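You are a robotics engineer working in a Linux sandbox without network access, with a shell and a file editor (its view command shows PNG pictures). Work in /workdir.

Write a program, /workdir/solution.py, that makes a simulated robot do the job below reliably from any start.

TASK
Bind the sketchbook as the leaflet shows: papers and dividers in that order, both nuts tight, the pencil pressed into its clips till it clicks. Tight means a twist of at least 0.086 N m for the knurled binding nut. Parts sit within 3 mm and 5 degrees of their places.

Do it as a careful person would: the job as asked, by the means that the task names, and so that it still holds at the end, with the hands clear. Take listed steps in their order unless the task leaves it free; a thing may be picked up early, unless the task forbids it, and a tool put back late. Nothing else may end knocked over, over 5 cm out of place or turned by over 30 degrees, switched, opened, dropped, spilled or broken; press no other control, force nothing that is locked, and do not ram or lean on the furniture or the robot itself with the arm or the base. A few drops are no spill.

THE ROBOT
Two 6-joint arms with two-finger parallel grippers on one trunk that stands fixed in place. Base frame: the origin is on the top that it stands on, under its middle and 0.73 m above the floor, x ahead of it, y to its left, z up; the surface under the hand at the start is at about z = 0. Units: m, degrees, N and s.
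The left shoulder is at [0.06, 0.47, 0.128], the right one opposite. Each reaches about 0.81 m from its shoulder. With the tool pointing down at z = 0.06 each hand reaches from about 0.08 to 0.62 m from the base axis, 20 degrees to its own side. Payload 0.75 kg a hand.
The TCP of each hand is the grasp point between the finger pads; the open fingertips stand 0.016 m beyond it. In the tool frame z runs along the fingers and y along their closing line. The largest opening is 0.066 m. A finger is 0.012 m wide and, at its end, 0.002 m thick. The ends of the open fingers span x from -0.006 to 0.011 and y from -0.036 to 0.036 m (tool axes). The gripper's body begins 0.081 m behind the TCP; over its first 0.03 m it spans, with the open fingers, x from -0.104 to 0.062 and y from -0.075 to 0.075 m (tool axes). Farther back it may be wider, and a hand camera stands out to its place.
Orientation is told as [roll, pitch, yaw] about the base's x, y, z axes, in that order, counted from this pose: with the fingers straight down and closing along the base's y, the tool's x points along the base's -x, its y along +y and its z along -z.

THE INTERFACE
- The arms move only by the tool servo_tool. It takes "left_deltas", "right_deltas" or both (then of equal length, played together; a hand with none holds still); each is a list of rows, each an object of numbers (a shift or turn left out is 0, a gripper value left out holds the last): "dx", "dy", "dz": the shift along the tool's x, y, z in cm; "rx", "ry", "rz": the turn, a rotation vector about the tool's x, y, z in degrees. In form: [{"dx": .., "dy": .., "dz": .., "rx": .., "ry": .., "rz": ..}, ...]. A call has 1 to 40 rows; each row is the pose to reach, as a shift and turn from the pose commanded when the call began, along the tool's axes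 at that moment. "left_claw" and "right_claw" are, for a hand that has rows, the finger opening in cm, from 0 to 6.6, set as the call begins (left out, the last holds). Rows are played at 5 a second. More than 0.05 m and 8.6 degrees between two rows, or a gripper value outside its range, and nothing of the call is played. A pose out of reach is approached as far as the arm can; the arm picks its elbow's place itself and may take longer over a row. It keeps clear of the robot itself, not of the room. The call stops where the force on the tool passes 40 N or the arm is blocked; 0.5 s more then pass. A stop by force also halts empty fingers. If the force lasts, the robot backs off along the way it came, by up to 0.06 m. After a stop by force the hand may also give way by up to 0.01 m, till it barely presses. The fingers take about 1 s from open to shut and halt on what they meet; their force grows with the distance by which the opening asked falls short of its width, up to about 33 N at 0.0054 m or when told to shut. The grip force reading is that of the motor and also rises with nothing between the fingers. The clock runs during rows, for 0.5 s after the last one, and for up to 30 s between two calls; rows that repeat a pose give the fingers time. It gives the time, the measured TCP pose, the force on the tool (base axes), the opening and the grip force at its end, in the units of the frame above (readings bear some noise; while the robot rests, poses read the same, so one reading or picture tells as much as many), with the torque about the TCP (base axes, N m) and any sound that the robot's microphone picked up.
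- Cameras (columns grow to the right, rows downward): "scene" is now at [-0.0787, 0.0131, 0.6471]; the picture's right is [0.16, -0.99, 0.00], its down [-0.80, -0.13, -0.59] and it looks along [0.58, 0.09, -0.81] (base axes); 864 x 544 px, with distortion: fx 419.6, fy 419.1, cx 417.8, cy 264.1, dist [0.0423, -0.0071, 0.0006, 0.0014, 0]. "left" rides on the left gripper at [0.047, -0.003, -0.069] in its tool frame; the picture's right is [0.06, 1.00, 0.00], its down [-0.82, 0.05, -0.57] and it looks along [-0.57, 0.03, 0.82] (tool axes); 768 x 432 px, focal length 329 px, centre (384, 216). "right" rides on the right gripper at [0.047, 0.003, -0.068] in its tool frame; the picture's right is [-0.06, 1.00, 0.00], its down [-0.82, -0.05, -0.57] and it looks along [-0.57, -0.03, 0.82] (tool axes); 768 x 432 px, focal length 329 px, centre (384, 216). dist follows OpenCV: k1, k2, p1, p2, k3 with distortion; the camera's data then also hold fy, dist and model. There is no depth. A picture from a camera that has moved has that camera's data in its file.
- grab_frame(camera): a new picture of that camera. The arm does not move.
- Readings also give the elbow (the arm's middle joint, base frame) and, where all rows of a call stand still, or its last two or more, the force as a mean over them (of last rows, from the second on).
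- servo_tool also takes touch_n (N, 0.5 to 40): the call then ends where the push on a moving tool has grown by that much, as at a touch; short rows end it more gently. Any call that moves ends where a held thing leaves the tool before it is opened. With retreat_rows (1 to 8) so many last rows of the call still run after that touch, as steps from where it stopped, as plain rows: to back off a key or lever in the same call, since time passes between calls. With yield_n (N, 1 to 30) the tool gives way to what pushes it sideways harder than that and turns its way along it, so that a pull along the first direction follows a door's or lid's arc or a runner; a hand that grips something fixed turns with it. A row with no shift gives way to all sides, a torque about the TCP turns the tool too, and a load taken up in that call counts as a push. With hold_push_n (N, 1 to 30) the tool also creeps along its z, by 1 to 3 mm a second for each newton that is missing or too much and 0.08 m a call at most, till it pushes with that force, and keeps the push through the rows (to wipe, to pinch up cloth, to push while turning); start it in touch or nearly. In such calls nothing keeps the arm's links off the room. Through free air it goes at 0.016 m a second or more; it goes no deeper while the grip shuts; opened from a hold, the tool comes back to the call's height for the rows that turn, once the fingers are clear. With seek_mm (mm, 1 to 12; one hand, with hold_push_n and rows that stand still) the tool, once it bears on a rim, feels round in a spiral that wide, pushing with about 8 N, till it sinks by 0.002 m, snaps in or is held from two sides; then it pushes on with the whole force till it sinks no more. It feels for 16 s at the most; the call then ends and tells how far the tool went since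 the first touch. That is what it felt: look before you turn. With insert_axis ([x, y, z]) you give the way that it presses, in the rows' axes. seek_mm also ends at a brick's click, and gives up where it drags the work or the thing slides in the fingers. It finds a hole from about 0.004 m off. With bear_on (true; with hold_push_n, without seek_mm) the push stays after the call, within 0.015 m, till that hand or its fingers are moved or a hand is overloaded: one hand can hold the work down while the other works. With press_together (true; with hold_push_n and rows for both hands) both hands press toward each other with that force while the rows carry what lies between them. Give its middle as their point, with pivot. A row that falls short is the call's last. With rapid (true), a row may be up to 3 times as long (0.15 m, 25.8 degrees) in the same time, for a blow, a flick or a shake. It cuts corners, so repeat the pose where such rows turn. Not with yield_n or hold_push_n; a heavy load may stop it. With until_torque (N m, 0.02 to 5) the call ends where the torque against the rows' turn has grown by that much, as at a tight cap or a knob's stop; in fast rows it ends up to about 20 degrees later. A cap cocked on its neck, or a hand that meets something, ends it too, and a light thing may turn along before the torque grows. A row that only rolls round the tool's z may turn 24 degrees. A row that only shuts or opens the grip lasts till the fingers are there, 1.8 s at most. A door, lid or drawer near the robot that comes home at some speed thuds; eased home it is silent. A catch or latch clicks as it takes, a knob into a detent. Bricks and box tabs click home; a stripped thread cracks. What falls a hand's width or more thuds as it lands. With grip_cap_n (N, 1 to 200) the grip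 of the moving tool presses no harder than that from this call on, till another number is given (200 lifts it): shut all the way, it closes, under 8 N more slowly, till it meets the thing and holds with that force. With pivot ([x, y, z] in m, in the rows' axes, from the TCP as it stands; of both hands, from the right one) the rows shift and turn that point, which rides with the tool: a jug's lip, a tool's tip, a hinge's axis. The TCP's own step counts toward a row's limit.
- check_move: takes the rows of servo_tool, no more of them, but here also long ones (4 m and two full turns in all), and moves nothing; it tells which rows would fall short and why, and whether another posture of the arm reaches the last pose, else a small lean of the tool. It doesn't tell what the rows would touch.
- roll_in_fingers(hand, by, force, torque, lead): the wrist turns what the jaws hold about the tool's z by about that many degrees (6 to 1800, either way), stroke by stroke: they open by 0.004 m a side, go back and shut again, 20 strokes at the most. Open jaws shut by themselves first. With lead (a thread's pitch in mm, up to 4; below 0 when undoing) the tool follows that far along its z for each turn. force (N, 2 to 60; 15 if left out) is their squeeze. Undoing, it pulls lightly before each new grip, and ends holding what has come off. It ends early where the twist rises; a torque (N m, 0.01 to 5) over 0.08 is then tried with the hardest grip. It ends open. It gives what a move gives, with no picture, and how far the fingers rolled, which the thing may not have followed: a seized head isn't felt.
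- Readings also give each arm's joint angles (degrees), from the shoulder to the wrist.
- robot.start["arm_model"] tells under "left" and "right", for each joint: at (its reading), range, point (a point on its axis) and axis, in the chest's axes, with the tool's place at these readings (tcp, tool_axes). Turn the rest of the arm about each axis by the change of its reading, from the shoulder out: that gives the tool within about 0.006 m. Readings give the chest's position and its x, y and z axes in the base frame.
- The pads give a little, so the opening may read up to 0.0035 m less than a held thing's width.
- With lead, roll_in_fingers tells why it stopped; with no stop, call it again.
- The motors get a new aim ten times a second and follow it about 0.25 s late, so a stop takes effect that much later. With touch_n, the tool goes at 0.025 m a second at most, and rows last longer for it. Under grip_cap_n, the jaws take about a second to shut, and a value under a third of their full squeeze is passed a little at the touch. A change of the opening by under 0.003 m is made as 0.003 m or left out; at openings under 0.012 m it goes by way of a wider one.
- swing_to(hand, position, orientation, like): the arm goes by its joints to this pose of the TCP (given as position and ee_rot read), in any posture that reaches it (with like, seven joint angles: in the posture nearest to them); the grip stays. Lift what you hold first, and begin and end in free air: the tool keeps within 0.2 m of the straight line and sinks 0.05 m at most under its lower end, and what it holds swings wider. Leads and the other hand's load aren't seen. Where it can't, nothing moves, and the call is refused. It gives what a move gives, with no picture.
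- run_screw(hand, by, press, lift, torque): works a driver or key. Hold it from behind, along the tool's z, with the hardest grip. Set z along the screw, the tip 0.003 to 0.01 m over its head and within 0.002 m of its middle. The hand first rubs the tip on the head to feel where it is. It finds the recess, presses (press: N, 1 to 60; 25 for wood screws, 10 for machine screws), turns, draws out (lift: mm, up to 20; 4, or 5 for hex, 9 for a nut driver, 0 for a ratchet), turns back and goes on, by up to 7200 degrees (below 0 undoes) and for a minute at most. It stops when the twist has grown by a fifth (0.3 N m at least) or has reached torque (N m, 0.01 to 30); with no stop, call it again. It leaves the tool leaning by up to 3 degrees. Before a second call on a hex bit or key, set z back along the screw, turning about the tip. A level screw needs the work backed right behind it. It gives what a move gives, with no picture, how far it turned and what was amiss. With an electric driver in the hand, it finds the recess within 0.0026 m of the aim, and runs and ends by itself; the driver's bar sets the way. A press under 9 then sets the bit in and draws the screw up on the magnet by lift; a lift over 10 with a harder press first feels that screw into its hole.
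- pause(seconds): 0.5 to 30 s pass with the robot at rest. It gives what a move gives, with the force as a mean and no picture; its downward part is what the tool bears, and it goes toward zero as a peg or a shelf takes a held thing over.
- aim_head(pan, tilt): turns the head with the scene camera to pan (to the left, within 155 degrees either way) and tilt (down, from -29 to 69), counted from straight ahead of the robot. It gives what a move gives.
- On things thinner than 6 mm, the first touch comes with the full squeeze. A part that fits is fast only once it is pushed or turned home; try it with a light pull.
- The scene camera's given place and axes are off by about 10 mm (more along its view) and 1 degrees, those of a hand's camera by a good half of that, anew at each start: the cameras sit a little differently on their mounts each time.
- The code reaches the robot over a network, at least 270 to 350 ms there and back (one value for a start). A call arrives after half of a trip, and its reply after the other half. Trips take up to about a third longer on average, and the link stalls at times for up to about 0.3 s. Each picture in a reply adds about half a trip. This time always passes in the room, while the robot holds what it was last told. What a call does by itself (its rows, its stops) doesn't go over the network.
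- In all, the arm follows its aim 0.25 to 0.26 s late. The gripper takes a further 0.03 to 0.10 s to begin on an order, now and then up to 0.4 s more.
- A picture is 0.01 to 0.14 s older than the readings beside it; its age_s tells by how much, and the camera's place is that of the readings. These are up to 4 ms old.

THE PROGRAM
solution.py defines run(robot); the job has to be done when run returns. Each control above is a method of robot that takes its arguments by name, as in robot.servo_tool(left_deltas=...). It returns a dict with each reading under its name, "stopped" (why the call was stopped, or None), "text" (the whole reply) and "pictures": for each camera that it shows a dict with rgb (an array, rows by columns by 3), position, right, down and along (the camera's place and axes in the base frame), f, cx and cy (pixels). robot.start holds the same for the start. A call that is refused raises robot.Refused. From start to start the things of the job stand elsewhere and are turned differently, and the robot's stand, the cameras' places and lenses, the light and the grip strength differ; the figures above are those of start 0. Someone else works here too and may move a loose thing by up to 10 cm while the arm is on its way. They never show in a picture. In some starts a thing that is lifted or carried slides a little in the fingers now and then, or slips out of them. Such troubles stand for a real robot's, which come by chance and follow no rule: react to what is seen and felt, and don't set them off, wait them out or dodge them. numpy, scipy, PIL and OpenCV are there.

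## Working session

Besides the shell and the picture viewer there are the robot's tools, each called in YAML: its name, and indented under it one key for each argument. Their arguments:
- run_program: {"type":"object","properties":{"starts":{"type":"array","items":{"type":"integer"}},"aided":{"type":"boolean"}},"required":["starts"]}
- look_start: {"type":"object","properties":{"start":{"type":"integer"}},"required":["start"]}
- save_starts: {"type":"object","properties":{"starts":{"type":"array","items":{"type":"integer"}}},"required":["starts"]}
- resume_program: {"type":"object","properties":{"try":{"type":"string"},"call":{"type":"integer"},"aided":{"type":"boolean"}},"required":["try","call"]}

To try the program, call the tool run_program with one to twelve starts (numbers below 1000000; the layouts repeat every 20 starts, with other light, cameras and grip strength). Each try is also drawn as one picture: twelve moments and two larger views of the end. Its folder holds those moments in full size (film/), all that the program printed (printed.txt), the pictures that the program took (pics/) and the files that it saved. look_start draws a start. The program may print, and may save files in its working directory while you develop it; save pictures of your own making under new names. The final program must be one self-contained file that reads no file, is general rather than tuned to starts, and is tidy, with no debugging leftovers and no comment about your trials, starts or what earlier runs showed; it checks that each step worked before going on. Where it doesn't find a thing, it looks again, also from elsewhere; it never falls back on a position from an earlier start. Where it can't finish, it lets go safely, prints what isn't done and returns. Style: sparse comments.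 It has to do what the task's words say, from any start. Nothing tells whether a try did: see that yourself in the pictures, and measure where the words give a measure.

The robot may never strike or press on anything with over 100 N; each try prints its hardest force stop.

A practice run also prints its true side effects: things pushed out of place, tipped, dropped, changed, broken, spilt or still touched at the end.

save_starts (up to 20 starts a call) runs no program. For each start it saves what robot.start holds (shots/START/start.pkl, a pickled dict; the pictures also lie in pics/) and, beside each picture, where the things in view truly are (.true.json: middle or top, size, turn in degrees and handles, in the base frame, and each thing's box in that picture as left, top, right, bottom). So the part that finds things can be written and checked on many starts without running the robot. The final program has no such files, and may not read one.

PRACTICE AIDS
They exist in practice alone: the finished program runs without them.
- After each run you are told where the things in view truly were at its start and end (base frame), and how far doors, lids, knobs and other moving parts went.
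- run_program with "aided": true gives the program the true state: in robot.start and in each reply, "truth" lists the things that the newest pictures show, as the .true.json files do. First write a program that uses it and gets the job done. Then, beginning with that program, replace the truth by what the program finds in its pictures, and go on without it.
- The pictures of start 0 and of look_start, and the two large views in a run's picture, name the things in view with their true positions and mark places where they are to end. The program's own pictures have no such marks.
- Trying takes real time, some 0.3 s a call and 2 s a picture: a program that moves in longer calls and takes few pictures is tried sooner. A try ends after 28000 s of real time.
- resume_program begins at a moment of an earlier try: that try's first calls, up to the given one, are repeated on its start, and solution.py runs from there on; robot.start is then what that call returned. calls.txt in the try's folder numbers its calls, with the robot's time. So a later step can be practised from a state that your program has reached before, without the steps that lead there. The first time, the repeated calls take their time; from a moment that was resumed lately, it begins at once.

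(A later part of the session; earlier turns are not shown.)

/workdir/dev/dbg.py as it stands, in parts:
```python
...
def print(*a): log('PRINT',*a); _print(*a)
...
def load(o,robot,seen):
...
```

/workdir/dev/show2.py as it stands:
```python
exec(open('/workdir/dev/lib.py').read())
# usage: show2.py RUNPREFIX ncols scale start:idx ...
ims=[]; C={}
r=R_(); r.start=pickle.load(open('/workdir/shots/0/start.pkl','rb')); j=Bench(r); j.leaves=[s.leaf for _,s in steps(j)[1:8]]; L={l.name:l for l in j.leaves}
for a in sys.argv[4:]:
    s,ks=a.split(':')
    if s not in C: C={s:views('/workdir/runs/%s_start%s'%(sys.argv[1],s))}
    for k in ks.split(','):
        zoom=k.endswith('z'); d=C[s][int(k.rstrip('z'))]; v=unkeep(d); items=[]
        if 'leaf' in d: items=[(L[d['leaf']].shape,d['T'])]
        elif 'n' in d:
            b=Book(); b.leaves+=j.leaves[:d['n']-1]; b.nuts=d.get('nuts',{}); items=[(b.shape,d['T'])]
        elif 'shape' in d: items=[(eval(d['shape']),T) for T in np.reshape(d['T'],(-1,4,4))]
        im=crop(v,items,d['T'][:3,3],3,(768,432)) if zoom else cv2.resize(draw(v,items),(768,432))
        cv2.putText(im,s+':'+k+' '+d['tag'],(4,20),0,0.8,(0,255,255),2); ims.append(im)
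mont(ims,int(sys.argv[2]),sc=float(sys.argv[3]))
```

run_program:
  starts: [60,61,62,63,64,65,66,67,68,70,71,73]

```text
start 60: the program ran to its end; ended at 1392 s after 639 calls; force stops 0; side effects: none; picture: runs/048_start60/film.png
truly, at the start (base frame, m): back cover middle [0.323, -0.001, 0.025], turned -157.0 degrees; white paper block middle [0.346, 0.312, 0.03], turned -82.0 degrees; red divider card middle [0.358, -0.272, 0.027], turned -89.0 degrees; brown paper block middle [0.432, 0.324, 0.03], turned -82.0 degrees; yellow divider card middle [0.271, -0.273, 0.027], turned -89.0 degrees; black paper block middle [0.26, 0.301, 0.03], turned -82.0 degrees; front cover middle [0.445, -0.272, 0.033], turned -89.0 degrees; walnut spine strip middle [0.358, -0.148, 0.028], turned 1.0 degrees; knurled binding nut middle [0.154, 0.178, 0.007], turned -162.0 degrees; knurled binding nut middle [0.319, 0.183, 0.025], turned -82.0 degrees; orange pocket pencil middle [0.423, 0.197, 0.029], turned 8.0 degrees; leaflet middle [0.619, 0.04, 0.133], turned -90.0 degrees; cover parts board middle [0.364, -0.243, 0.016], turned -89.0 degrees; paper parts board middle [0.356, 0.283, 0.016], turned -82.0 degrees
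truly, at the end (base frame, m): back cover middle [0.233, 0.021, 0.025], turned -87.0 degrees; white paper block middle [0.233, 0.021, 0.008], turned -87.0 degrees; red divider card middle [0.233, 0.016, 0.013], turned -87.0 degrees; brown paper block middle [0.233, 0.021, 0.018], turned -87.0 degrees; yellow divider card middle [0.233, 0.016, 0.023], turned -87.0 degrees; black paper block middle [0.233, 0.021, 0.028], turned -87.0 degrees; front cover middle [0.233, 0.021, 0.038], turned -87.0 degrees; walnut spine strip middle [0.252, 0.022, 0.038], turned 93.0 degrees; knurled binding nut middle [0.255, -0.033, 0.046], turned 44.0 degrees; knurled binding nut middle [0.249, 0.076, 0.046], turned 113.0 degrees; orange pocket pencil middle [0.218, 0.02, 0.042], turned -87.0 degrees; paper parts board middle [0.356, 0.284, 0.016], turned -82.0 degrees; cover parts board middle [0.364, -0.243, 0.016], turned -89.0 degrees
the left nut took a twist of 0.24 N m
the right nut took a twist of 0.26 N m
the left nut took a twist of 0.32 N m
the right nut took a twist of 0.27 N m
the sketchbook is bound

start 61: the program ran to its end; ended at 1825 s after 813 calls; force stops 0; side effects: none; picture: runs/048_start61/film.png
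truly, at the start (base frame, m): back cover middle [0.324, 0.071, 0.025], turned -86.0 degrees; white paper block middle [0.342, 0.359, 0.03], turned -92.0 degrees; red divider card middle [0.361, -0.192, 0.027], turned -87.0 degrees; brown paper block middle [0.429, 0.355, 0.03], turned -92.0 degrees; yellow divider card middle [0.274, -0.196, 0.027], turned -87.0 degrees; black paper block middle [0.255, 0.362, 0.03], turned -92.0 degrees; front cover middle [0.448, -0.189, 0.033], turned -87.0 degrees; walnut spine strip middle [0.356, -0.068, 0.028], turned 3.0 degrees; knurled binding nut middle [0.238, 0.238, 0.025], turned -92.0 degrees; knurled binding nut middle [0.426, 0.196, 0.009], turned 52.0 degrees; orange pocket pencil middle [0.398, 0.232, 0.029], turned -2.0 degrees; cover parts board middle [0.366, -0.163, 0.016], turned -87.0 degrees; paper parts board middle [0.347, 0.329, 0.016], turned -92.0 degrees; leaflet middle [0.619, 0.09, 0.133], turned -90.0 degrees
truly, at the end (base frame, m): back cover middle [0.229, 0.068, 0.025], turned -86.0 degrees; white paper block middle [0.229, 0.068, 0.008], turned -86.0 degrees; red divider card middle [0.23, 0.064, 0.013], turned -86.0 degrees; brown paper block middle [0.229, 0.068, 0.018], turned -86.0 degrees; yellow divider card middle [0.23, 0.064, 0.023], turned -86.0 degrees; black paper block middle [0.23, 0.068, 0.028], turned -86.0 degrees; front cover middle [0.23, 0.068, 0.038], turned -86.0 degrees; walnut spine strip middle [0.249, 0.069, 0.038], turned 93.0 degrees; knurled binding nut middle [0.245, 0.124, 0.046], turned 49.0 degrees; knurled binding nut middle [0.252, 0.015, 0.046], turned -9.0 degrees; orange pocket pencil middle [0.215, 0.067, 0.042], turned -86.0 degrees; paper parts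 board middle [0.347, 0.329, 0.016], turned -92.0 degrees; cover parts board middle [0.366, -0.163, 0.016], turned -87.0 degrees
fitting the left nut: the nut does not sit on its post
fitting the right nut: the nut is upside down
fitting the right nut: the nut is upside down
fitting the right nut: the nut does not sit on its post
the left nut took a twist of 0.31 N m
the right nut took a twist of 0.21 N m
the left nut took a twist of 0.20 N m
the right nut took a twist of 0.27 N m
the sketchbook is bound

start 62: the program ran to its end; ended at 1335 s after 616 calls; force stops 0; side effects: none; picture: runs/048_start62/film.png
truly, at the start (base frame, m): back cover middle [0.319, -0.018, 0.025], turned -166.0 degrees; white paper block middle [0.344, 0.305, 0.03], turned -90.0 degrees; red divider card middle [0.32, -0.248, 0.027], turned -95.0 degrees; brown paper block middle [0.431, 0.305, 0.03], turned -90.0 degrees; yellow divider card middle [0.233, -0.24, 0.027], turned -95.0 degrees; black paper block middle [0.257, 0.305, 0.03], turned -90.0 degrees; front cover middle [0.407, -0.256, 0.033], turned -95.0 degrees; walnut spine strip middle [0.332, -0.124, 0.028], turned -5.0 degrees; knurled binding nut middle [0.245, 0.18, 0.025], turned -90.0 degrees; knurled binding nut middle [0.3, 0.18, 0.025], turned -90.0 degrees; orange pocket pencil middle [0.405, 0.18, 0.029], turned 0.0 degrees; cover parts board middle [0.328, -0.22, 0.016], turned -95.0 degrees; paper parts board middle [0.35, 0.275, 0.016], turned -90.0 degrees; leaflet middle [0.618, -0.011, 0.133], turned -90.0 degrees
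truly, at the end (base frame, m): back cover middle [0.223, 0.043, 0.025], turned -93.0 degrees; white paper block middle [0.222, 0.043, 0.008], turned -94.0 degrees; red divider card middle [0.222, 0.039, 0.013], turned -93.0 degrees; brown paper block middle [0.222, 0.043, 0.018], turned -93.0 degrees; yellow divider card middle [0.222, 0.039, 0.023], turned -94.0 degrees; black paper block middle [0.223, 0.044, 0.028], turned -93.0 degrees; front cover middle [0.223, 0.043, 0.038], turned -93.0 degrees; walnut spine strip middle [0.242, 0.042, 0.038], turned 87.0 degrees; knurled binding nut middle [0.245, 0.097, 0.046], turned 92.0 degrees; knurled binding nut middle [0.239, -0.013, 0.046], turned 54.0 degrees; orange pocket pencil middle [0.208, 0.044, 0.042], turned -94.0 degrees; paper parts board middle [0.35, 0.275, 0.016], turned -90.0 degrees; cover parts board middle [0.328, -0.22, 0.016], turned -95.0 degrees
the left nut took a twist of 0.26 N m
the right nut took a twist of 0.27 N m
the left nut took a twist of 0.17 N m
the right nut took a twist of 0.31 N m
the sketchbook is bound

start 63: the program ran to its end; ended at 1386 s after 603 calls; force stops 0; side effects: none; picture: runs/048_start63/film.png
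truly, at the start (base frame, m): back cover middle [0.312, 0.102, 0.025], turned 101.0 degrees; white paper block middle [0.339, 0.365, 0.03], turned -89.0 degrees; red divider card middle [0.346, -0.19, 0.027], turned -74.0 degrees; brown paper block middle [0.426, 0.367, 0.03], turned -89.0 degrees; yellow divider card middle [0.263, -0.213, 0.027], turned -74.0 degrees; black paper block middle [0.252, 0.363, 0.03], turned -89.0 degrees; front cover middle [0.43, -0.167, 0.033], turned -74.0 degrees; walnut spine strip middle [0.314, -0.07, 0.028], turned 16.0 degrees; knurled binding nut middle [0.243, 0.238, 0.025], turned -89.0 degrees; knurled binding nut middle [0.312, 0.259, 0.025], turned 79.0 degrees; orange pocket pencil middle [0.403, 0.242, 0.029], turned 1.0 degrees; cover parts board middle [0.344, -0.16, 0.016], turned -74.0 degrees; paper parts board middle [0.346, 0.335, 0.016], turned -89.0 degrees; leaflet middle [0.619, 0.09, 0.133], turned -90.0 degrees
truly, at the end (base frame, m): back cover middle [0.228, 0.063, 0.025], turned -89.0 degrees; white paper block middle [0.229, 0.063, 0.008], turned -89.0 degrees; red divider card middle [0.229, 0.059, 0.013], turned -89.0 degrees; brown paper block middle [0.228, 0.063, 0.018], turned -89.0 degrees; yellow divider card middle [0.228, 0.059, 0.023], turned -89.0 degrees; black paper block middle [0.228, 0.063, 0.028], turned -89.0 degrees; front cover middle [0.228, 0.063, 0.038], turned -89.0 degrees; walnut spine strip middle [0.248, 0.063, 0.038], turned 91.0 degrees; knurled binding nut middle [0.247, 0.118, 0.046], turned 71.0 degrees; knurled binding nut middle [0.248, 0.008, 0.046], turned -174.0 degrees; orange pocket pencil middle [0.213, 0.062, 0.042], turned -89.0 degrees; paper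 parts board middle [0.346, 0.335, 0.016], turned -89.0 degrees; cover parts board middle [0.344, -0.16, 0.016], turned -74.0 degrees
the left nut took a twist of 0.19 N m
the right nut took a twist of 0.15 N m
the left nut took a twist of 0.24 N m
the right nut took a twist of 0.31 N m
the sketchbook is bound

start 64: the program ran to its end; ended at 1442 s after 633 calls; force stops 0; side effects: none; picture: runs/048_start64/film.png
truly, at the start (base frame, m): back cover middle [0.271, 0.051, 0.025], turned -113.0 degrees; white paper block middle [0.303, 0.309, 0.03], turned -92.0 degrees; red divider card middle [0.286, -0.238, 0.027], turned -77.0 degrees; brown paper block middle [0.39, 0.306, 0.03], turned -92.0 degrees; yellow divider card middle [0.201, -0.257, 0.027], turned -77.0 degrees; black paper block middle [0.216, 0.312, 0.03], turned -92.0 degrees; front cover middle [0.371, -0.22, 0.033], turned -77.0 degrees; walnut spine strip middle [0.26, -0.117, 0.028], turned 13.0 degrees; knurled binding nut middle [0.2, 0.188, 0.025], turned -92.0 degrees; knurled binding nut middle [0.255, 0.186, 0.025], turned -92.0 degrees; orange pocket pencil middle [0.36, 0.182, 0.029], turned -2.0 degrees; cover parts board middle [0.285, -0.209, 0.016], turned -77.0 degrees; leaflet middle [0.567, 0.05, 0.133], turned -91.0 degrees; paper parts board middle [0.308, 0.279, 0.016], turned -92.0 degrees
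truly, at the end (base frame, m): back cover middle [0.209, 0.029, 0.025], turned -88.0 degrees; white paper block middle [0.209, 0.029, 0.008], turned -88.0 degrees; red divider card middle [0.209, 0.025, 0.013], turned -88.0 degrees; brown paper block middle [0.209, 0.029, 0.018], turned -88.0 degrees; yellow divider card middle [0.209, 0.025, 0.023], turned -88.0 degrees; black paper block middle [0.209, 0.03, 0.028], turned -88.0 degrees; front cover middle [0.209, 0.029, 0.038], turned -88.0 degrees; walnut spine strip middle [0.228, 0.03, 0.038], turned 92.0 degrees; knurled binding nut middle [0.231, -0.025, 0.046], turned 61.0 degrees; knurled binding nut middle [0.226, 0.085, 0.046], turned 95.0 degrees; orange pocket pencil middle [0.194, 0.029, 0.042], turned -87.0 degrees; paper parts board middle [0.308, 0.279, 0.016], turned -92.0 degrees; cover parts board middle [0.285, -0.209, 0.016], turned -77.0 degrees
the left nut took a twist of 0.23 N m
the right nut took a twist of 0.25 N m
the left nut took a twist of 0.23 N m
the right nut took a twist of 0.28 N m
the sketchbook is bound

start 65: the program ran to its end; ended at 1508 s after 690 calls; force stops 0; side effects: none; picture: runs/048_start65/film.png
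truly, at the start (base frame, m): back cover middle [0.348, 0.095, 0.025], turned -100.0 degrees; white paper block middle [0.344, 0.371, 0.03], turned -84.0 degrees; red divider card middle [0.35, -0.213, 0.027], turned -88.0 degrees; brown paper block middle [0.431, 0.38, 0.03], turned -84.0 degrees; yellow divider card middle [0.263, -0.215, 0.027], turned -88.0 degrees; black paper block middle [0.258, 0.362, 0.03], turned -84.0 degrees; front cover middle [0.437, -0.211, 0.033], turned -88.0 degrees; walnut spine strip middle [0.348, -0.089, 0.028], turned 2.0 degrees; knurled binding nut middle [0.214, 0.24, 0.007], turned -95.0 degrees; knurled binding nut middle [0.314, 0.242, 0.025], turned -84.0 degrees; orange pocket pencil middle [0.418, 0.253, 0.029], turned 6.0 degrees; cover parts board middle [0.355, -0.183, 0.016], turned -88.0 degrees; paper parts board middle [0.354, 0.342, 0.016], turned -84.0 degrees; leaflet middle [0.619, 0.09, 0.133], turned -90.0 degrees
truly, at the end (base frame, m): back cover middle [0.221, 0.072, 0.025], turned -92.0 degrees; white paper block middle [0.221, 0.072, 0.008], turned -92.0 degrees; red divider card middle [0.22, 0.068, 0.013], turned -92.0 degrees; brown paper block middle [0.221, 0.072, 0.018], turned -92.0 degrees; yellow divider card middle [0.22, 0.068, 0.023], turned -92.0 degrees; black paper block middle [0.221, 0.072, 0.028], turned -92.0 degrees; front cover middle [0.221, 0.072, 0.038], turned -91.0 degrees; walnut spine strip middle [0.24, 0.071, 0.038], turned 89.0 degrees; knurled binding nut middle [0.238, 0.016, 0.046], turned -1.0 degrees; knurled binding nut middle [0.242, 0.126, 0.046], turned 67.0 degrees; orange pocket pencil middle [0.206, 0.073, 0.042], turned -92.0 degrees; paper parts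 board middle [0.354, 0.342, 0.016], turned -84.0 degrees; cover parts board middle [0.355, -0.183, 0.016], turned -88.0 degrees
stacking the brown block: the brown block does not lie flat on the stack
the left nut took a twist of 0.25 N m
the right nut took a twist of 0.25 N m
the left nut took a twist of 0.27 N m
the right nut took a twist of 0.27 N m
the sketchbook is bound

start 66: the program ran to its end; ended at 1541 s after 689 calls; force stops 0; side effects: none; picture: runs/048_start66/film.png
truly, at the start (base frame, m): back cover middle [0.322, 0.049, 0.025], turned 81.0 degrees; white paper block middle [0.348, 0.352, 0.03], turned -89.0 degrees; red divider card middle [0.336, -0.27, 0.027], turned -73.0 degrees; brown paper block middle [0.435, 0.353, 0.03], turned -89.0 degrees; yellow divider card middle [0.253, -0.295, 0.027], turned -73.0 degrees; black paper block middle [0.261, 0.351, 0.03], turned -89.0 degrees; front cover middle [0.42, -0.246, 0.033], turned -73.0 degrees; walnut spine strip middle [0.301, -0.151, 0.028], turned 17.0 degrees; knurled binding nut middle [0.224, 0.234, 0.025], turned 60.0 degrees; knurled binding nut middle [0.321, 0.245, 0.025], turned 93.0 degrees; orange pocket pencil middle [0.41, 0.227, 0.029], turned 1.0 degrees; cover parts board middle [0.333, -0.24, 0.016], turned -73.0 degrees; leaflet middle [0.617, 0.06, 0.133], turned -91.0 degrees; paper parts board middle [0.354, 0.322, 0.016], turned -89.0 degrees
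truly, at the end (base frame, m): back cover middle [0.214, 0.043, 0.025], turned -93.0 degrees; white paper block middle [0.214, 0.043, 0.008], turned -93.0 degrees; red divider card middle [0.213, 0.039, 0.013], turned -93.0 degrees; brown paper block middle [0.214, 0.043, 0.018], turned -93.0 degrees; yellow divider card middle [0.214, 0.038, 0.023], turned -93.0 degrees; black paper block middle [0.214, 0.043, 0.028], turned -93.0 degrees; front cover middle [0.214, 0.042, 0.038], turned -93.0 degrees; walnut spine strip middle [0.233, 0.041, 0.038], turned 87.0 degrees; knurled binding nut middle [0.236, 0.096, 0.046], turned -131.0 degrees; knurled binding nut middle [0.23, -0.013, 0.046], turned -164.0 degrees; orange pocket pencil middle [0.199, 0.043, 0.042], turned -93.0 degrees; paper parts board middle [0.354, 0.322, 0.016], turned -89.0 degrees; cover parts board middle [0.333, -0.24, 0.016], turned -73.0 degrees
stacking the black block: the left arm was stopped: stopped in row 9 (left hand): the held thing left the tool; the commanded pose is now the measured one
the left nut took a twist of 0.29 N m
the right nut took a twist of 0.19 N m
the left nut took a twist of 0.22 N m
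the right nut took a twist of 0.23 N m
the sketchbook is bound

start 67: the program ran to its end; ended at 1471 s after 662 calls; force stops 0; side effects: none; picture: runs/048_start67/film.png
truly, at the start (base frame, m): back cover middle [0.311, -0.056, 0.025], turned -109.0 degrees; white paper block middle [0.344, 0.205, 0.03], turned -90.0 degrees; red divider card middle [0.339, -0.322, 0.027], turned -90.0 degrees; brown paper block middle [0.431, 0.205, 0.03], turned -90.0 degrees; yellow divider card middle [0.252, -0.321, 0.027], turned -90.0 degrees; black paper block middle [0.257, 0.205, 0.03], turned -90.0 degrees; front cover middle [0.426, -0.324, 0.033], turned -90.0 degrees; walnut spine strip middle [0.341, -0.198, 0.028], turned 0.0 degrees; knurled binding nut middle [0.194, 0.082, 0.007], turned -29.0 degrees; knurled binding nut middle [0.501, 0.111, 0.007], turned 154.0 degrees; orange pocket pencil middle [0.405, 0.08, 0.029], turned 0.0 degrees; cover parts board middle [0.346, -0.293, 0.016], turned -90.0 degrees; paper parts board middle [0.35, 0.175, 0.016], turned -90.0 degrees; leaflet middle [0.619, -0.06, 0.133], turned -90.0 degrees
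truly, at the end (base frame, m): back cover middle [0.134, 0.034, 0.025], turned -93.0 degrees; white paper block middle [0.134, 0.033, 0.008], turned -93.0 degrees; red divider card middle [0.134, 0.029, 0.013], turned -93.0 degrees; brown paper block middle [0.134, 0.034, 0.018], turned -93.0 degrees; yellow divider card middle [0.134, 0.03, 0.023], turned -93.0 degrees; black paper block middle [0.134, 0.034, 0.028], turned -93.0 degrees; front cover middle [0.134, 0.034, 0.038], turned -93.0 degrees; walnut spine strip middle [0.153, 0.033, 0.038], turned 87.0 degrees; knurled binding nut middle [0.157, 0.087, 0.046], turned 85.0 degrees; knurled binding nut middle [0.15, -0.022, 0.046], turned -25.0 degrees; orange pocket pencil middle [0.119, 0.035, 0.042], turned -93.0 degrees; cover parts board middle [0.346, -0.293, 0.016], turned -90.0 degrees; paper parts board middle [0.35, 0.175, 0.016], turned -90.0 degrees
the left nut took a twist of 0.30 N m
the right nut took a twist of 0.24 N m
the left nut took a twist of 0.29 N m
the right nut took a twist of 0.32 N m
the sketchbook is bound

start 68: the program ran to its end; ended at 1565 s after 710 calls; force stops 0; side effects: none; picture: runs/048_start68/film.png
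truly, at the start (base frame, m): back cover middle [0.369, -0.055, 0.025], turned -5.0 degrees; white paper block middle [0.332, 0.205, 0.03], turned -89.0 degrees; red divider card middle [0.327, -0.335, 0.027], turned -68.0 degrees; brown paper block middle [0.419, 0.206, 0.03], turned -89.0 degrees; yellow divider card middle [0.247, -0.368, 0.027], turned -68.0 degrees; black paper block middle [0.245, 0.204, 0.03], turned -89.0 degrees; front cover middle [0.408, -0.303, 0.033], turned -68.0 degrees; walnut spine strip middle [0.282, -0.22, 0.028], turned 22.0 degrees; knurled binding nut middle [0.234, 0.079, 0.025], turned -89.0 degrees; knurled binding nut middle [0.293, 0.023, 0.007], turned -77.0 degrees; orange pocket pencil middle [0.394, 0.081, 0.029], turned 1.0 degrees; paper parts board middle [0.338, 0.175, 0.016], turned -89.0 degrees; cover parts board middle [0.322, -0.306, 0.016], turned -68.0 degrees; leaflet middle [0.617, -0.021, 0.133], turned -90.0 degrees
truly, at the end (base frame, m): back cover middle [0.157, 0.029, 0.025], turned -87.0 degrees; white paper block middle [0.158, 0.029, 0.008], turned -86.0 degrees; red divider card middle [0.158, 0.025, 0.013], turned -86.0 degrees; brown paper block middle [0.158, 0.029, 0.018], turned -86.0 degrees; yellow divider card middle [0.158, 0.025, 0.023], turned -87.0 degrees; black paper block middle [0.158, 0.029, 0.028], turned -86.0 degrees; front cover middle [0.158, 0.029, 0.038], turned -87.0 degrees; walnut spine strip middle [0.177, 0.03, 0.038], turned 93.0 degrees; knurled binding nut middle [0.173, 0.085, 0.046], turned 106.0 degrees; knurled binding nut middle [0.18, -0.025, 0.046], turned -134.0 degrees; orange pocket pencil middle [0.143, 0.028, 0.042], turned -87.0 degrees;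 cover parts board middle [0.322, -0.306, 0.016], turned -68.0 degrees; paper parts board middle [0.338, 0.175, 0.016], turned -89.0 degrees
the left nut took a twist of 0.26 N m
the right nut took a twist of 0.21 N m
the left nut took a twist of 0.26 N m
the right nut took a twist of 0.26 N m
the sketchbook is bound

start 70: the program ran to its end; ended at 274 s after 130 calls; force stops 0; side effects: none; picture: runs/048_start70/film.png
truly, at the start (base frame, m): back cover middle [0.283, 0.085, 0.025], turned -55.0 degrees; white paper block middle [0.301, 0.351, 0.03], turned -93.0 degrees; red divider card middle [0.277, -0.212, 0.027], turned -63.0 degrees; brown paper block middle [0.388, 0.346, 0.03], turned -93.0 degrees; yellow divider card middle [0.2, -0.251, 0.027], turned -63.0 degrees; black paper block middle [0.214, 0.356, 0.03], turned -93.0 degrees; front cover middle [0.355, -0.173, 0.033], turned -63.0 degrees; walnut spine strip middle [0.222, -0.101, 0.028], turned 27.0 degrees; knurled binding nut middle [0.102, 0.231, 0.007], turned -128.0 degrees; knurled binding nut middle [0.248, 0.196, 0.01], turned 87.0 degrees; orange pocket pencil middle [0.355, 0.222, 0.029], turned -3.0 degrees; cover parts board middle [0.27, -0.183, 0.016], turned -63.0 degrees; leaflet middle [0.568, 0.092, 0.133], turned -90.0 degrees; paper parts board middle [0.305, 0.32, 0.016], turned -93.0 degrees
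truly, at the end (base frame, m): back cover middle [0.205, 0.052, 0.025], turned -90.0 degrees; white paper block middle [0.206, 0.052, 0.042], turned -90.0 degrees; red divider card middle [0.277, -0.212, 0.027], turned -63.0 degrees; brown paper block middle [0.388, 0.346, 0.03], turned -93.0 degrees; yellow divider card middle [0.2, -0.251, 0.027], turned -63.0 degrees; black paper block middle [0.214, 0.356, 0.03], turned -93.0 degrees; front cover middle [0.355, -0.173, 0.033], turned -63.0 degrees; walnut spine strip middle [0.222, -0.101, 0.028], turned 27.0 degrees; knurled binding nut middle [0.102, 0.231, 0.007], turned -128.0 degrees; knurled binding nut middle [0.248, 0.196, 0.01], turned 87.0 degrees; orange pocket pencil middle [0.355, 0.222, 0.029], turned -3.0 degrees; paper parts board middle [0.305, 0.32, 0.016], turned -93.0 degrees; cover parts board middle [0.27, -0.183, 0.016], turned -63.0 degrees
stacking the white block: the white block does not lie flat on the stack
stacking the white block: the book is not where it was
stacking the white block: the left arm cannot reach [ 0.37 -0.18  0.09]
stacking the white block: the left arm cannot reach [ 0.37 -0.18  0.09]
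stacking the white block: the left arm cannot reach [ 0.37 -0.18  0.09]
not done: stacking the white block, stacking the red divider, stacking the brown block, stacking the yellow divider, stacking the black block, stacking the front cover, stacking the spine strip, fitting the left nut, fitting the right nut, running the left nut down, running the right nut down, tightening the left nut, tightening the right nut, retightening the left nut, retightening the right nut, clipping the pencil in

start 71: the program ran to its end; ended at 1418 s after 606 calls; force stops 0; side effects: none; picture: runs/048_start71/film.png
truly, at the start (base frame, m): back cover middle [0.326, -0.009, 0.025], turned 23.0 degrees; white paper block middle [0.31, 0.322, 0.03], turned -88.0 degrees; red divider card middle [0.243, -0.262, 0.027], turned -104.0 degrees; brown paper block middle [0.397, 0.325, 0.03], turned -88.0 degrees; yellow divider card middle [0.158, -0.242, 0.027], turned -104.0 degrees; black paper block middle [0.223, 0.32, 0.03], turned -88.0 degrees; front cover middle [0.327, -0.284, 0.033], turned -104.0 degrees; walnut spine strip middle [0.273, -0.142, 0.028], turned -14.0 degrees; knurled binding nut middle [0.106, 0.176, 0.007], turned 179.0 degrees; knurled binding nut middle [0.257, 0.182, 0.025], turned -116.0 degrees; orange pocket pencil middle [0.374, 0.199, 0.029], turned 2.0 degrees; leaflet middle [0.569, 0.04, 0.133], turned -90.0 degrees; cover parts board middle [0.255, -0.235, 0.016], turned -104.0 degrees; paper parts board middle [0.317, 0.293, 0.016], turned -88.0 degrees
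truly, at the end (base frame, m): back cover middle [0.238, 0.03, 0.025], turned -95.0 degrees; white paper block middle [0.238, 0.029, 0.008], turned -95.0 degrees; red divider card middle [0.237, 0.026, 0.013], turned -95.0 degrees; brown paper block middle [0.238, 0.03, 0.018], turned -94.0 degrees; yellow divider card middle [0.237, 0.026, 0.023], turned -95.0 degrees; black paper block middle [0.238, 0.03, 0.028], turned -95.0 degrees; front cover middle [0.238, 0.03, 0.038], turned -95.0 degrees; walnut spine strip middle [0.257, 0.028, 0.038], turned 85.0 degrees; knurled binding nut middle [0.262, 0.083, 0.046], turned 33.0 degrees; knurled binding nut middle [0.252, -0.027, 0.046], turned 42.0 degrees; orange pocket pencil middle [0.223, 0.031, 0.042], turned -95.0 degrees; paper parts board middle [0.317, 0.292, 0.016], turned -88.0 degrees; cover parts board middle [0.255, -0.235, 0.016], turned -104.0 degrees
the left nut took a twist of 0.16 N m
the right nut took a twist of 0.22 N m
the left nut took a twist of 0.23 N m
the right nut took a twist of 0.28 N m
the sketchbook is bound

start 73: the program ran to its end; ended at 1498 s after 669 calls; force stops 0; side effects: none; picture: runs/048_start73/film.png
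truly, at the start (base frame, m): back cover middle [0.29, 0.049, 0.025], turned -97.0 degrees; white paper block middle [0.305, 0.31, 0.03], turned -95.0 degrees; red divider card middle [0.29, -0.224, 0.027], turned -99.0 degrees; brown paper block middle [0.391, 0.302, 0.03], turned -95.0 degrees; yellow divider card middle [0.204, -0.21, 0.027], turned -99.0 degrees; black paper block middle [0.218, 0.317, 0.03], turned -95.0 degrees; front cover middle [0.376, -0.239, 0.033], turned -99.0 degrees; walnut spine strip middle [0.311, -0.102, 0.028], turned -9.0 degrees; knurled binding nut middle [0.168, 0.205, 0.025], turned 107.0 degrees; knurled binding nut middle [0.25, 0.189, 0.025], turned -95.0 degrees; orange pocket pencil middle [0.355, 0.18, 0.029], turned -5.0 degrees; cover parts board middle [0.301, -0.196, 0.016], turned -99.0 degrees; paper parts board middle [0.308, 0.28, 0.016], turned -95.0 degrees; leaflet middle [0.569, 0.04, 0.133], turned -90.0 degrees
truly, at the end (base frame, m): back cover middle [0.221, 0.065, 0.025], turned -93.0 degrees; white paper block middle [0.22, 0.066, 0.008], turned -93.0 degrees; red divider card middle [0.22, 0.061, 0.013], turned -93.0 degrees; brown paper block middle [0.221, 0.066, 0.018], turned -93.0 degrees; yellow divider card middle [0.22, 0.062, 0.023], turned -94.0 degrees; black paper block middle [0.221, 0.066, 0.028], turned -93.0 degrees; front cover middle [0.221, 0.066, 0.038], turned -93.0 degrees; walnut spine strip middle [0.24, 0.065, 0.038], turned 87.0 degrees; knurled binding nut middle [0.237, 0.009, 0.046], turned -66.0 degrees; knurled binding nut middle [0.243, 0.119, 0.046], turned 127.0 degrees; orange pocket pencil middle [0.206, 0.066, 0.042], turned -93.0 degrees; paper parts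 board middle [0.308, 0.28, 0.016], turned -95.0 degrees; cover parts board middle [0.301, -0.196, 0.016], turned -99.0 degrees
stacking the white block: the left arm was stopped: stopped in row 8 (left hand): the held thing left the tool; the commanded pose is now the measured one
the left nut took a twist of 0.23 N m
the right nut took a twist of 0.22 N m
the left nut took a twist of 0.25 N m
the right nut took a twist of 0.21 N m
the sketchbook is bound
```

```bash
cd /workdir; sed -n '/MARK laying/,$p' runs/048_start70/log.txt | cut -c1-220 | head -70; for s in 60 61 62 63 64 65 66 67 68 71 73; do echo "== $s $(grep 'spun' runs/048_start$s/log.txt | tail -1 | awk '{print "F",$8}') $(tail -2 runs/048_start$s/log.txt | head -1 | awk '{print $2}')"; awk '/MARK running the right/{f=1} f&&/ net /{printf "%s(%s) ",$5,$6} f&&/MARK .*tight/{printf "| "}' runs/048_start$s/log.txt; echo; done
```

```text
 101  1.1m #13 MARK laying out the back cover call 49
 101  1.1m #13 spot white block 0.88 [302.5 347.5 34.0] -92.00
 109  1.2m #13 white block 0.85 1.00 [-1.90 8.79 0.00 0.00 0.00 -0.92] 26.00
 112  1.2m #14 white block 0.76 1.00 [0.05 -0.63 0.00 0.00 0.00 -0.10] 26.00
 127  1.4m #15 at [-0.02 0.66 0.88 -0.02 0.09 0.11]
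 129  1.4m #15   seized white block 55.20 17.70
 135  1.5m #15   held 1.00 [-0.45 -0.00 -1.29 0.05 0.38 0.16]
 135  1.5m #16   posts [0.94 0.94] 0.86 [0.08 0.65 0.62 -0.08 0.13 -0.25]
 142  1.6m #17   lined [0.67 0.24 3.09 0.66 0.73 3.95]
 144  1.6m #17   held 1.00 [0.01 0.01 0.05 -0.07 0.15 -0.02]
 144  1.6m #18   seen [-0.65 0.10 -3.29 -0.66 0.63 -4.45]
 149  1.7m #18   lowered [4.56 1.01 -32.3 4.52 0.57 -29.3]
 156  1.8m #18   lies 0.45 0.97 [-0.04 -2.68 2.18 -0.11 -2.97 -1.68] 0.00
 156  1.8m #19 PRINT stacking the white block: the white block does not lie flat on the stack
 170  2.0m #19   lies 0.44 0.99 [0.23 -2.68 1.32 0.23 -2.64 0.34] 0.01
 178  2.0m #20 leaflet 472.00
 178  2.1m #21 spot white block 0.52 [522.5 -90.0 34.0] -8.00
 188  2.2m #22 book 0.12 0.30 [-0.05 -0.28 3.29 1.11 0.16 -0.05] [-0.17 0.26 -0.52 -2.05 1.38 1.62]
 196  2.2m #22 leaflet 472.00
 196  2.3m #23 spot back cover 0.53 [355.0 -140.0 4.00] -64.00
 206  2.4m #24 book 0.52 0.50 [-7.39 -4.33 -0.55 -1.04 0.25 -178.6] [-0.16 0.01 -0.26 -1.26 0.57 1.56]
 206  2.4m #24 SQUARE [141.3 -198.7 0.00 -0.00 -0.00 -152.7]
 217  2.5m #25 book 0.47 0.60 [6.70 -5.09 -0.15 0.09 0.03 -0.05] [-0.16 0.01 -0.26 -1.26 0.57 1.56]
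 217  2.5m #25 PRINT stacking the white block: the book is not where it was
 235  2.6m #25 PRINT stacking the white block: the left arm cannot reach [ 0.37 -0.18  0.09]
 247  2.7m #25 PRINT stacking the white block: the left arm cannot reach [ 0.37 -0.18  0.09]
 258  2.9m #25 PRINT stacking the white block: the left arm cannot reach [ 0.37 -0.18  0.09]
 274  3.0m #25 PRINT not done: stacking the white block, stacking the red divider, stacking the brown block, stacking the yellow divider, stacking the black block, stacking the front cover, stacking the spine strip, fitt
wall Tue Dec 29 19:35:56 2026 Tue Dec 29 19:38:55 2026
== 60 F 24.80 52.1m
0.08(0.03) 0.20(0.04) 0.24(0.07) 0.18(0.02) | 0.04(0.04) 0.17(0.02) 0.22(0.01) 0.26(0.02) | 0.15(0.01) 0.32(0.00) 0.26(0.03) | 0.27(0.02) 0.15(0.02) 0.13(0.03) | 
== 61 F 32.70 64.9m
0.08(0.05) 0.27(0.01) 0.31(0.03) 0.26(0.03) | 0.03(0.02) 0.12(0.02) 0.21(0.01) 0.20(0.02) | 0.08(0.07) 0.19(0.03) 0.18(0.03) 0.20(0.02) | 0.22(0.01) 0.27(0.01) 0.20(0.02) | 
== 62 F 32.80 52.7m
0.01(0.06) 0.09(0.06) 0.25(0.03) 0.26(0.01) | 0.07(0.00) 0.19(0.03) 0.14(0.04) 0.27(0.00) | 0.12(0.06) 0.17(0.03) 0.17(0.01) | 0.25(0.02) 0.31(0.00) 0.28(0.00) | 
== 63 F 32.90 59.2m
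0.08(0.00) 0.09(0.05) 0.19(0.00) 0.11(0.07) | 0.03(0.02) 0.11(0.04) 0.12(0.06) 0.15(0.02) | 0.20(0.03) 0.24(0.00) 0.18(0.01) | 0.20(0.00) 0.31(0.00) 0.14(0.02) | 
== 64 F 31.90 61.8m
0.04(0.05) 0.14(0.05) 0.23(0.05) 0.22(0.01) | -0.00(0.03) 0.03(0.09) 0.09(0.02) 0.21(0.03) 0.25(0.01) | 0.08(0.07) 0.20(0.01) 0.20(0.03) 0.23(0.01) | 0.20(0.05) 0.26(0.04) 0.28(0.01) | 
== 65 F 28.00 63.3m
0.04(0.05) 0.24(0.00) 0.25(0.03) 0.22(0.00) | -0.02(0.05) 0.04(0.03) 0.12(0.01) 0.25(0.02) 0.22(0.01) | 0.13(0.08) 0.20(0.07) 0.27(0.03) | 0.27(0.03) 0.24(0.01) 0.14(0.03) | 
== 66 F 33.60 63.8m
0.06(0.02) 0.15(0.07) 0.29(0.02) 0.22(0.03) | 0.05(0.01) 0.09(0.06) 0.19(0.00) 0.18(0.03) | 0.09(0.06) 0.22(0.08) 0.22(0.06) | 0.19(0.06) 0.23(0.04) 0.21(0.04) | 
== 67 F 32.10 61.9m
-0.02(0.03) 0.13(0.02) 0.30(0.00) 0.20(0.05) | -0.00(0.03) 0.10(0.02) 0.19(0.00) 0.24(0.04) | 0.26(0.00) 0.29(0.01) 0.27(0.05) | 0.25(0.02) 0.24(0.00) 0.32(0.01) | 
== 68 F 33.40 65.8m
0.07(0.00) 0.21(0.02) 0.26(0.01) 0.26(0.03) | -0.01(0.02) 0.12(0.03) 0.18(0.04) 0.21(0.03) | 0.19(0.02) 0.23(0.05) 0.26(0.04) | 0.25(0.07) 0.21(0.02) 0.26(0.01) | 
== 71 F 26.30 59.3m
0.06(0.02) 0.12(0.04) 0.16(0.08) 0.12(0.02) | 0.04(0.01) 0.15(0.01) 0.22(0.02) 0.22(0.01) | 0.11(0.05) 0.23(0.07) 0.15(0.04) | 0.14(0.04) 0.28(0.05) 0.13(0.04) | 
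== 73 F 26.90 60.9m
-0.06(0.08) 0.22(0.05) 0.23(0.03) 0.17(0.04) | -0.00(0.05) 0.04(0.05) 0.18(0.02) 0.22(0.08) 0.21(0.03) | 0.19(0.04) 0.18(0.03) 0.25(0.02) | 0.21(0.01) 0.06(0.08) 0.12(0.05) 0.18(0.01) | 
```

View /workdir/runs/048_start70/film.png

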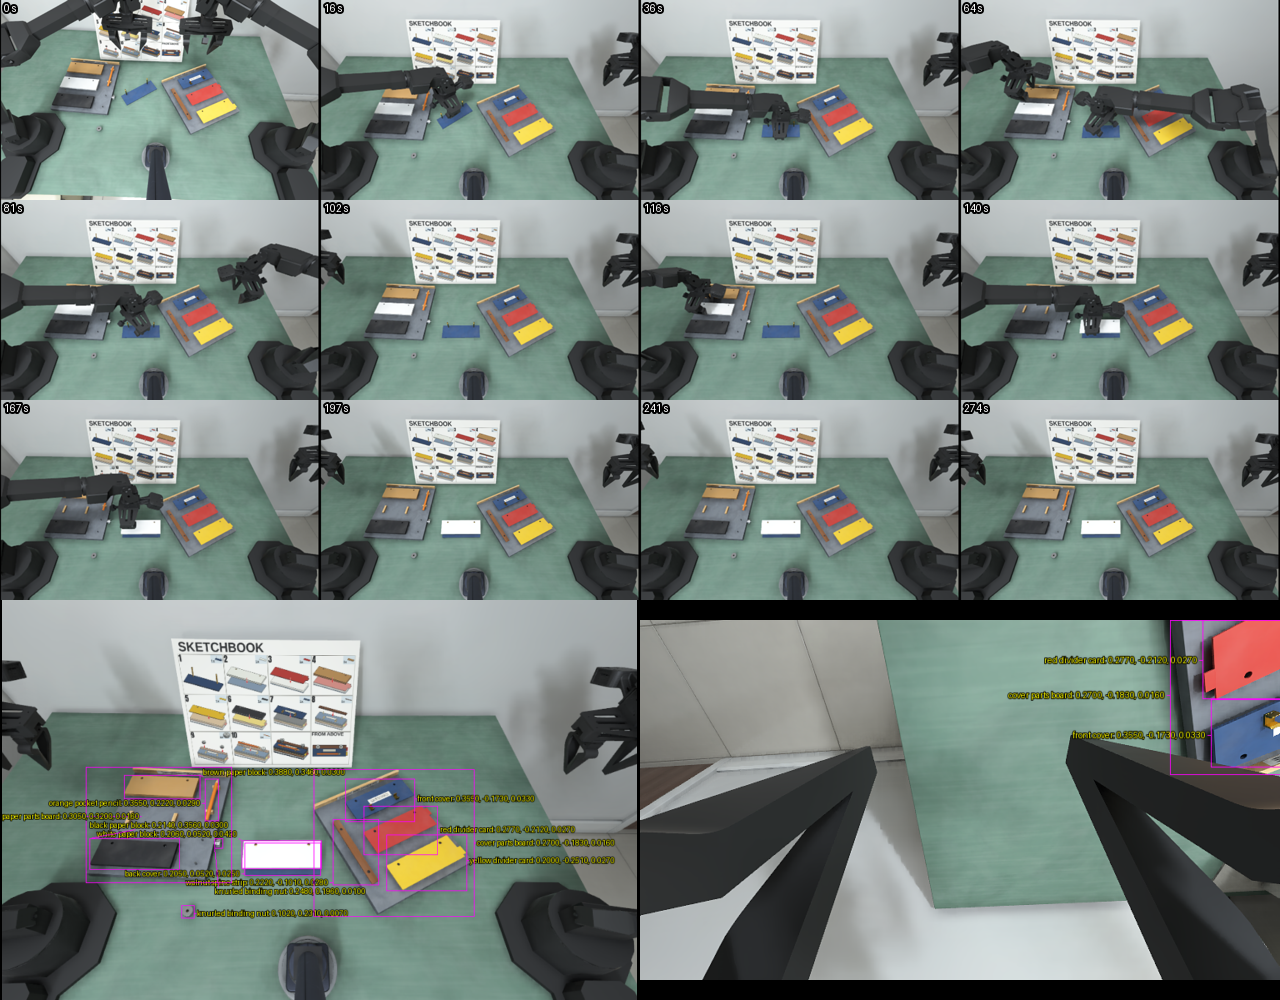

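```bash
cd /workdir; python dev/show2.py 048 2 0.8 70:15,17,18,19; python - <<'EOF'
import pickle,numpy as np
np.set_printoptions(precision=1,suppress=True,linewidth=200)
T=pickle.load(open('/workdir/runs/048_start70/trace.pkl','rb'))
for t in T:
    if 138<t['t']<157: print(t['side'],t['t'],len(t['aims']),t['opt'],t['tool'][:3,3]*1e3,t['F'],np.degrees(t['aims'][-1]-t['q']))
EOF
grep -h "lowered" runs/04[348]*/log.txt | awk '{gsub(/[\[\]]/,""); print $5,$6,$7,$8,$9,$10}' | sort -k1,1g | awk 'NR<6{print} {a[NR]=$0} END{for(i=NR-9;i<=NR;i++)print a[i]; print NR}'; grep -h -A1 "lowered" runs/04[348]*/log.txt | grep lies | awk '{gsub(/[\[\]]/,""); print $5,$6,$9,$12,$13}' | sort -g | head -14; sed -n '/MARK stacking the red/,/MARK stacking the brown/p' runs/048_start65/log.txt | cut -c1-200
```

```text
left 139.2 2 [] [206.8  75.6  68.8] [2.9, -7.4, 3.1] [-0.  -1.2  0.4 -0.1 -0.5  0. ]
left 140.4 2 [] [205.7  78.5  65.6] [0.8, -2.7, -2.6] [-0.1 -1.1 -0.2  0.   0.2 -0.1]
left 141.7 2 [] [206.7  76.4  67.8] [-4.4, 7.9, -5.6] [-0.  -1.2 -0.5 -0.  -0.2 -0.1]
left 143.9 7 [] [206.6  77.4  60.8] [-2.9, 8.9, 0.0] [-0.1 -0.2 -0.3  0.1 -0.  -0.2]
left 148.6 17 [] [207.1  72.9  33. ] [-0.3, 0.0, 17.8] [-0.1  1.   0.4 -0.2 -0.3  0.1]
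left 150.5 5 ['left_claw', 'grip_cap_n'] [207.   73.7  28.6] [0.5, -3.2, -5.1] [-0.  -1.8 -0.2  0.  -0.1 -0.1]
left 152.7 7 [] [207.3  73.5  68.9] [-0.1, 0.0, -7.9] [-0.1 -2.4 -0.5 -0.   0.1 -0. ]
left 154.5 5 ['left_claw', 'grip_cap_n'] [207.6  73.4  69.2] [-0.1, -4.6, 0.3] [-0.  -1.2 -0.2 -0.  -0.2 -0.1]
left 156.3 5 [] [206.9  86.7  86. ] [3.5, -11.1, -4.5] [ 0.  -2.2  0.  -0.1  0.   0.1]
-2.35 -0.19 -6.97 -2.35 0.10 -7.84
-2.35 0.02 -10.5 -2.36 0.48 -11.5
-2.10 0.73 -7.30 -2.11 0.93 -8.49
-2.07 -0.94 -9.18 -2.08 -1.00 -9.84
-1.96 0.67 -7.47 -1.96 0.50 -8.26
1.42 -0.17 -25.6 1.42 -0.11 -25.1
1.51 0.42 -32.2 1.50 -0.04 -31.9
1.86 0.40 -33.8 1.85 0.81 -33.7
1.90 0.16 -17.2 1.90 -0.01 -15.9
2.00 0.88 -17.6 1.99 0.89 -16.5
4.01 1.29 -26.3 3.99 0.83 -24.5
4.37 0.89 -27.8 4.33 0.67 -25.1
4.49 0.25 -10.5 4.43 -0.39 -7.01
4.56 1.01 -32.3 4.52 0.57 -29.3
6.77 -0.37 -9.68 6.71 -0.74 -5.94
246
0.44 0.96 -2.51 4.04 0.16
0.45 0.97 2.18 -1.68 0.00
0.57 0.99 -3.09 -3.31 -1.11
0.74 0.00 1.56 2.07 13.0
0.79 0.84 -0.11 0.16 5.38
0.86 0.75 1.25 1.53 1.83
0.86 0.80 0.24 0.64 -1.86
0.86 0.91 -0.33 -0.19 1.91
0.87 0.99 -0.20 -0.24 1.06
0.87 0.99 1.32 1.16 0.15
0.88 0.99 0.03 0.61 0.85
0.88 0.99 0.82 -0.05 0.23
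0.89 0.97 0.15 0.49 0.78
0.90 0.74 1.24 0.84 0.71
 230  3.0m #25 MARK stacking the red divider call 114
 230  3.0m #25 spot brown block 0.67 [422.5 372.5 34.0] -84.00
 239  3.1m #25 brown block 0.95 1.00 [6.00 8.04 0.00 0.00 0.00 -0.06] 26.00
 242  3.2m #26 brown block 0.96 1.00 [0.30 -0.77 2.04 0.36 -0.35 -0.00] 28.04
 254  3.2m #27 at [-0.55 -0.48 -0.04 0.19 0.10 -0.36]
 256  3.3m #27   seized brown block 55.20 17.80
 263  3.4m #27   held 1.00 [-0.29 0.33 -0.11 -0.19 -0.04 0.22]
 263  3.4m #28   posts [0.93 0.89] 0.85 [2.29 1.43 0.56 -0.38 -0.90 -0.48]
 268  3.5m #29   lined [0.52 -0.33 3.64 0.51 -0.05 4.26]
 271  3.5m #29   held 1.00 [0.00 -0.00 0.02 0.01 0.02 -0.01]
 271  3.5m #30   seen [-0.68 -1.46 -2.89 -0.68 -0.99 -3.70]
 276  3.7m #30   lowered [4.01 1.29 -26.3 3.99 0.83 -24.5]
 283  3.8m #30   lies 0.44 0.96 [1.10 -3.35 -2.51 0.87 -0.71 4.04] 0.16
 283  3.8m #31 PRINT stacking the brown block: the brown block does not lie flat on the stack
 298  3.9m #31   lies 0.44 0.99 [6.76 9.17 1.74 6.75 10.8 0.79] 0.17
 308  4.0m #32 leaflet 518.00
 308  4.0m #33 spot brown block 0.54 [220.0 52.5 34.0] -92.00
 308  4.1m #33 spot brown block 0.54 [220.0 52.5 34.0] -92.00
 317  4.1m #33 brown block 0.77 1.00 [-2.68 0.97 12.8 -0.18 -10.3 0.97] 38.79
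 320  4.2m #34 brown block 0.70 1.00 [-0.39 -0.46 0.44 -0.08 0.09 0.05] 39.23
 330  4.2m #35 at [0.52 -0.57 1.19 0.08 -0.04 0.18]
 331  4.3m #35   seized brown block 55.20 18.50
 335  4.4m #35   held 1.00 [0.26 -0.85 0.07 0.22 0.14 -0.18]
 335  4.4m #36   posts [0.94 0.81] 0.88 [0.86 -1.43 0.67 -0.30 -0.74 0.59]
 342  4.5m #37   lined [0.86 0.68 4.74 0.85 0.85 6.40]
 347  4.6m #37   held 0.98 [0.00 -0.01 0.03 -0.01 0.03 -0.00]
 347  4.6m #38   seen [-0.74 -0.65 -6.73 -0.74 -0.33 -7.50]
 351  4.6m #38   lowered [0.14 0.52 -33.9 0.14 0.31 -34.0]
 358  4.7m #38   lies 0.97 0.97 [0.01 1.02 1.69 0.00 1.04 1.53] 0.65
 358  4.7m #39 MARK stacking the brown block call 179
```

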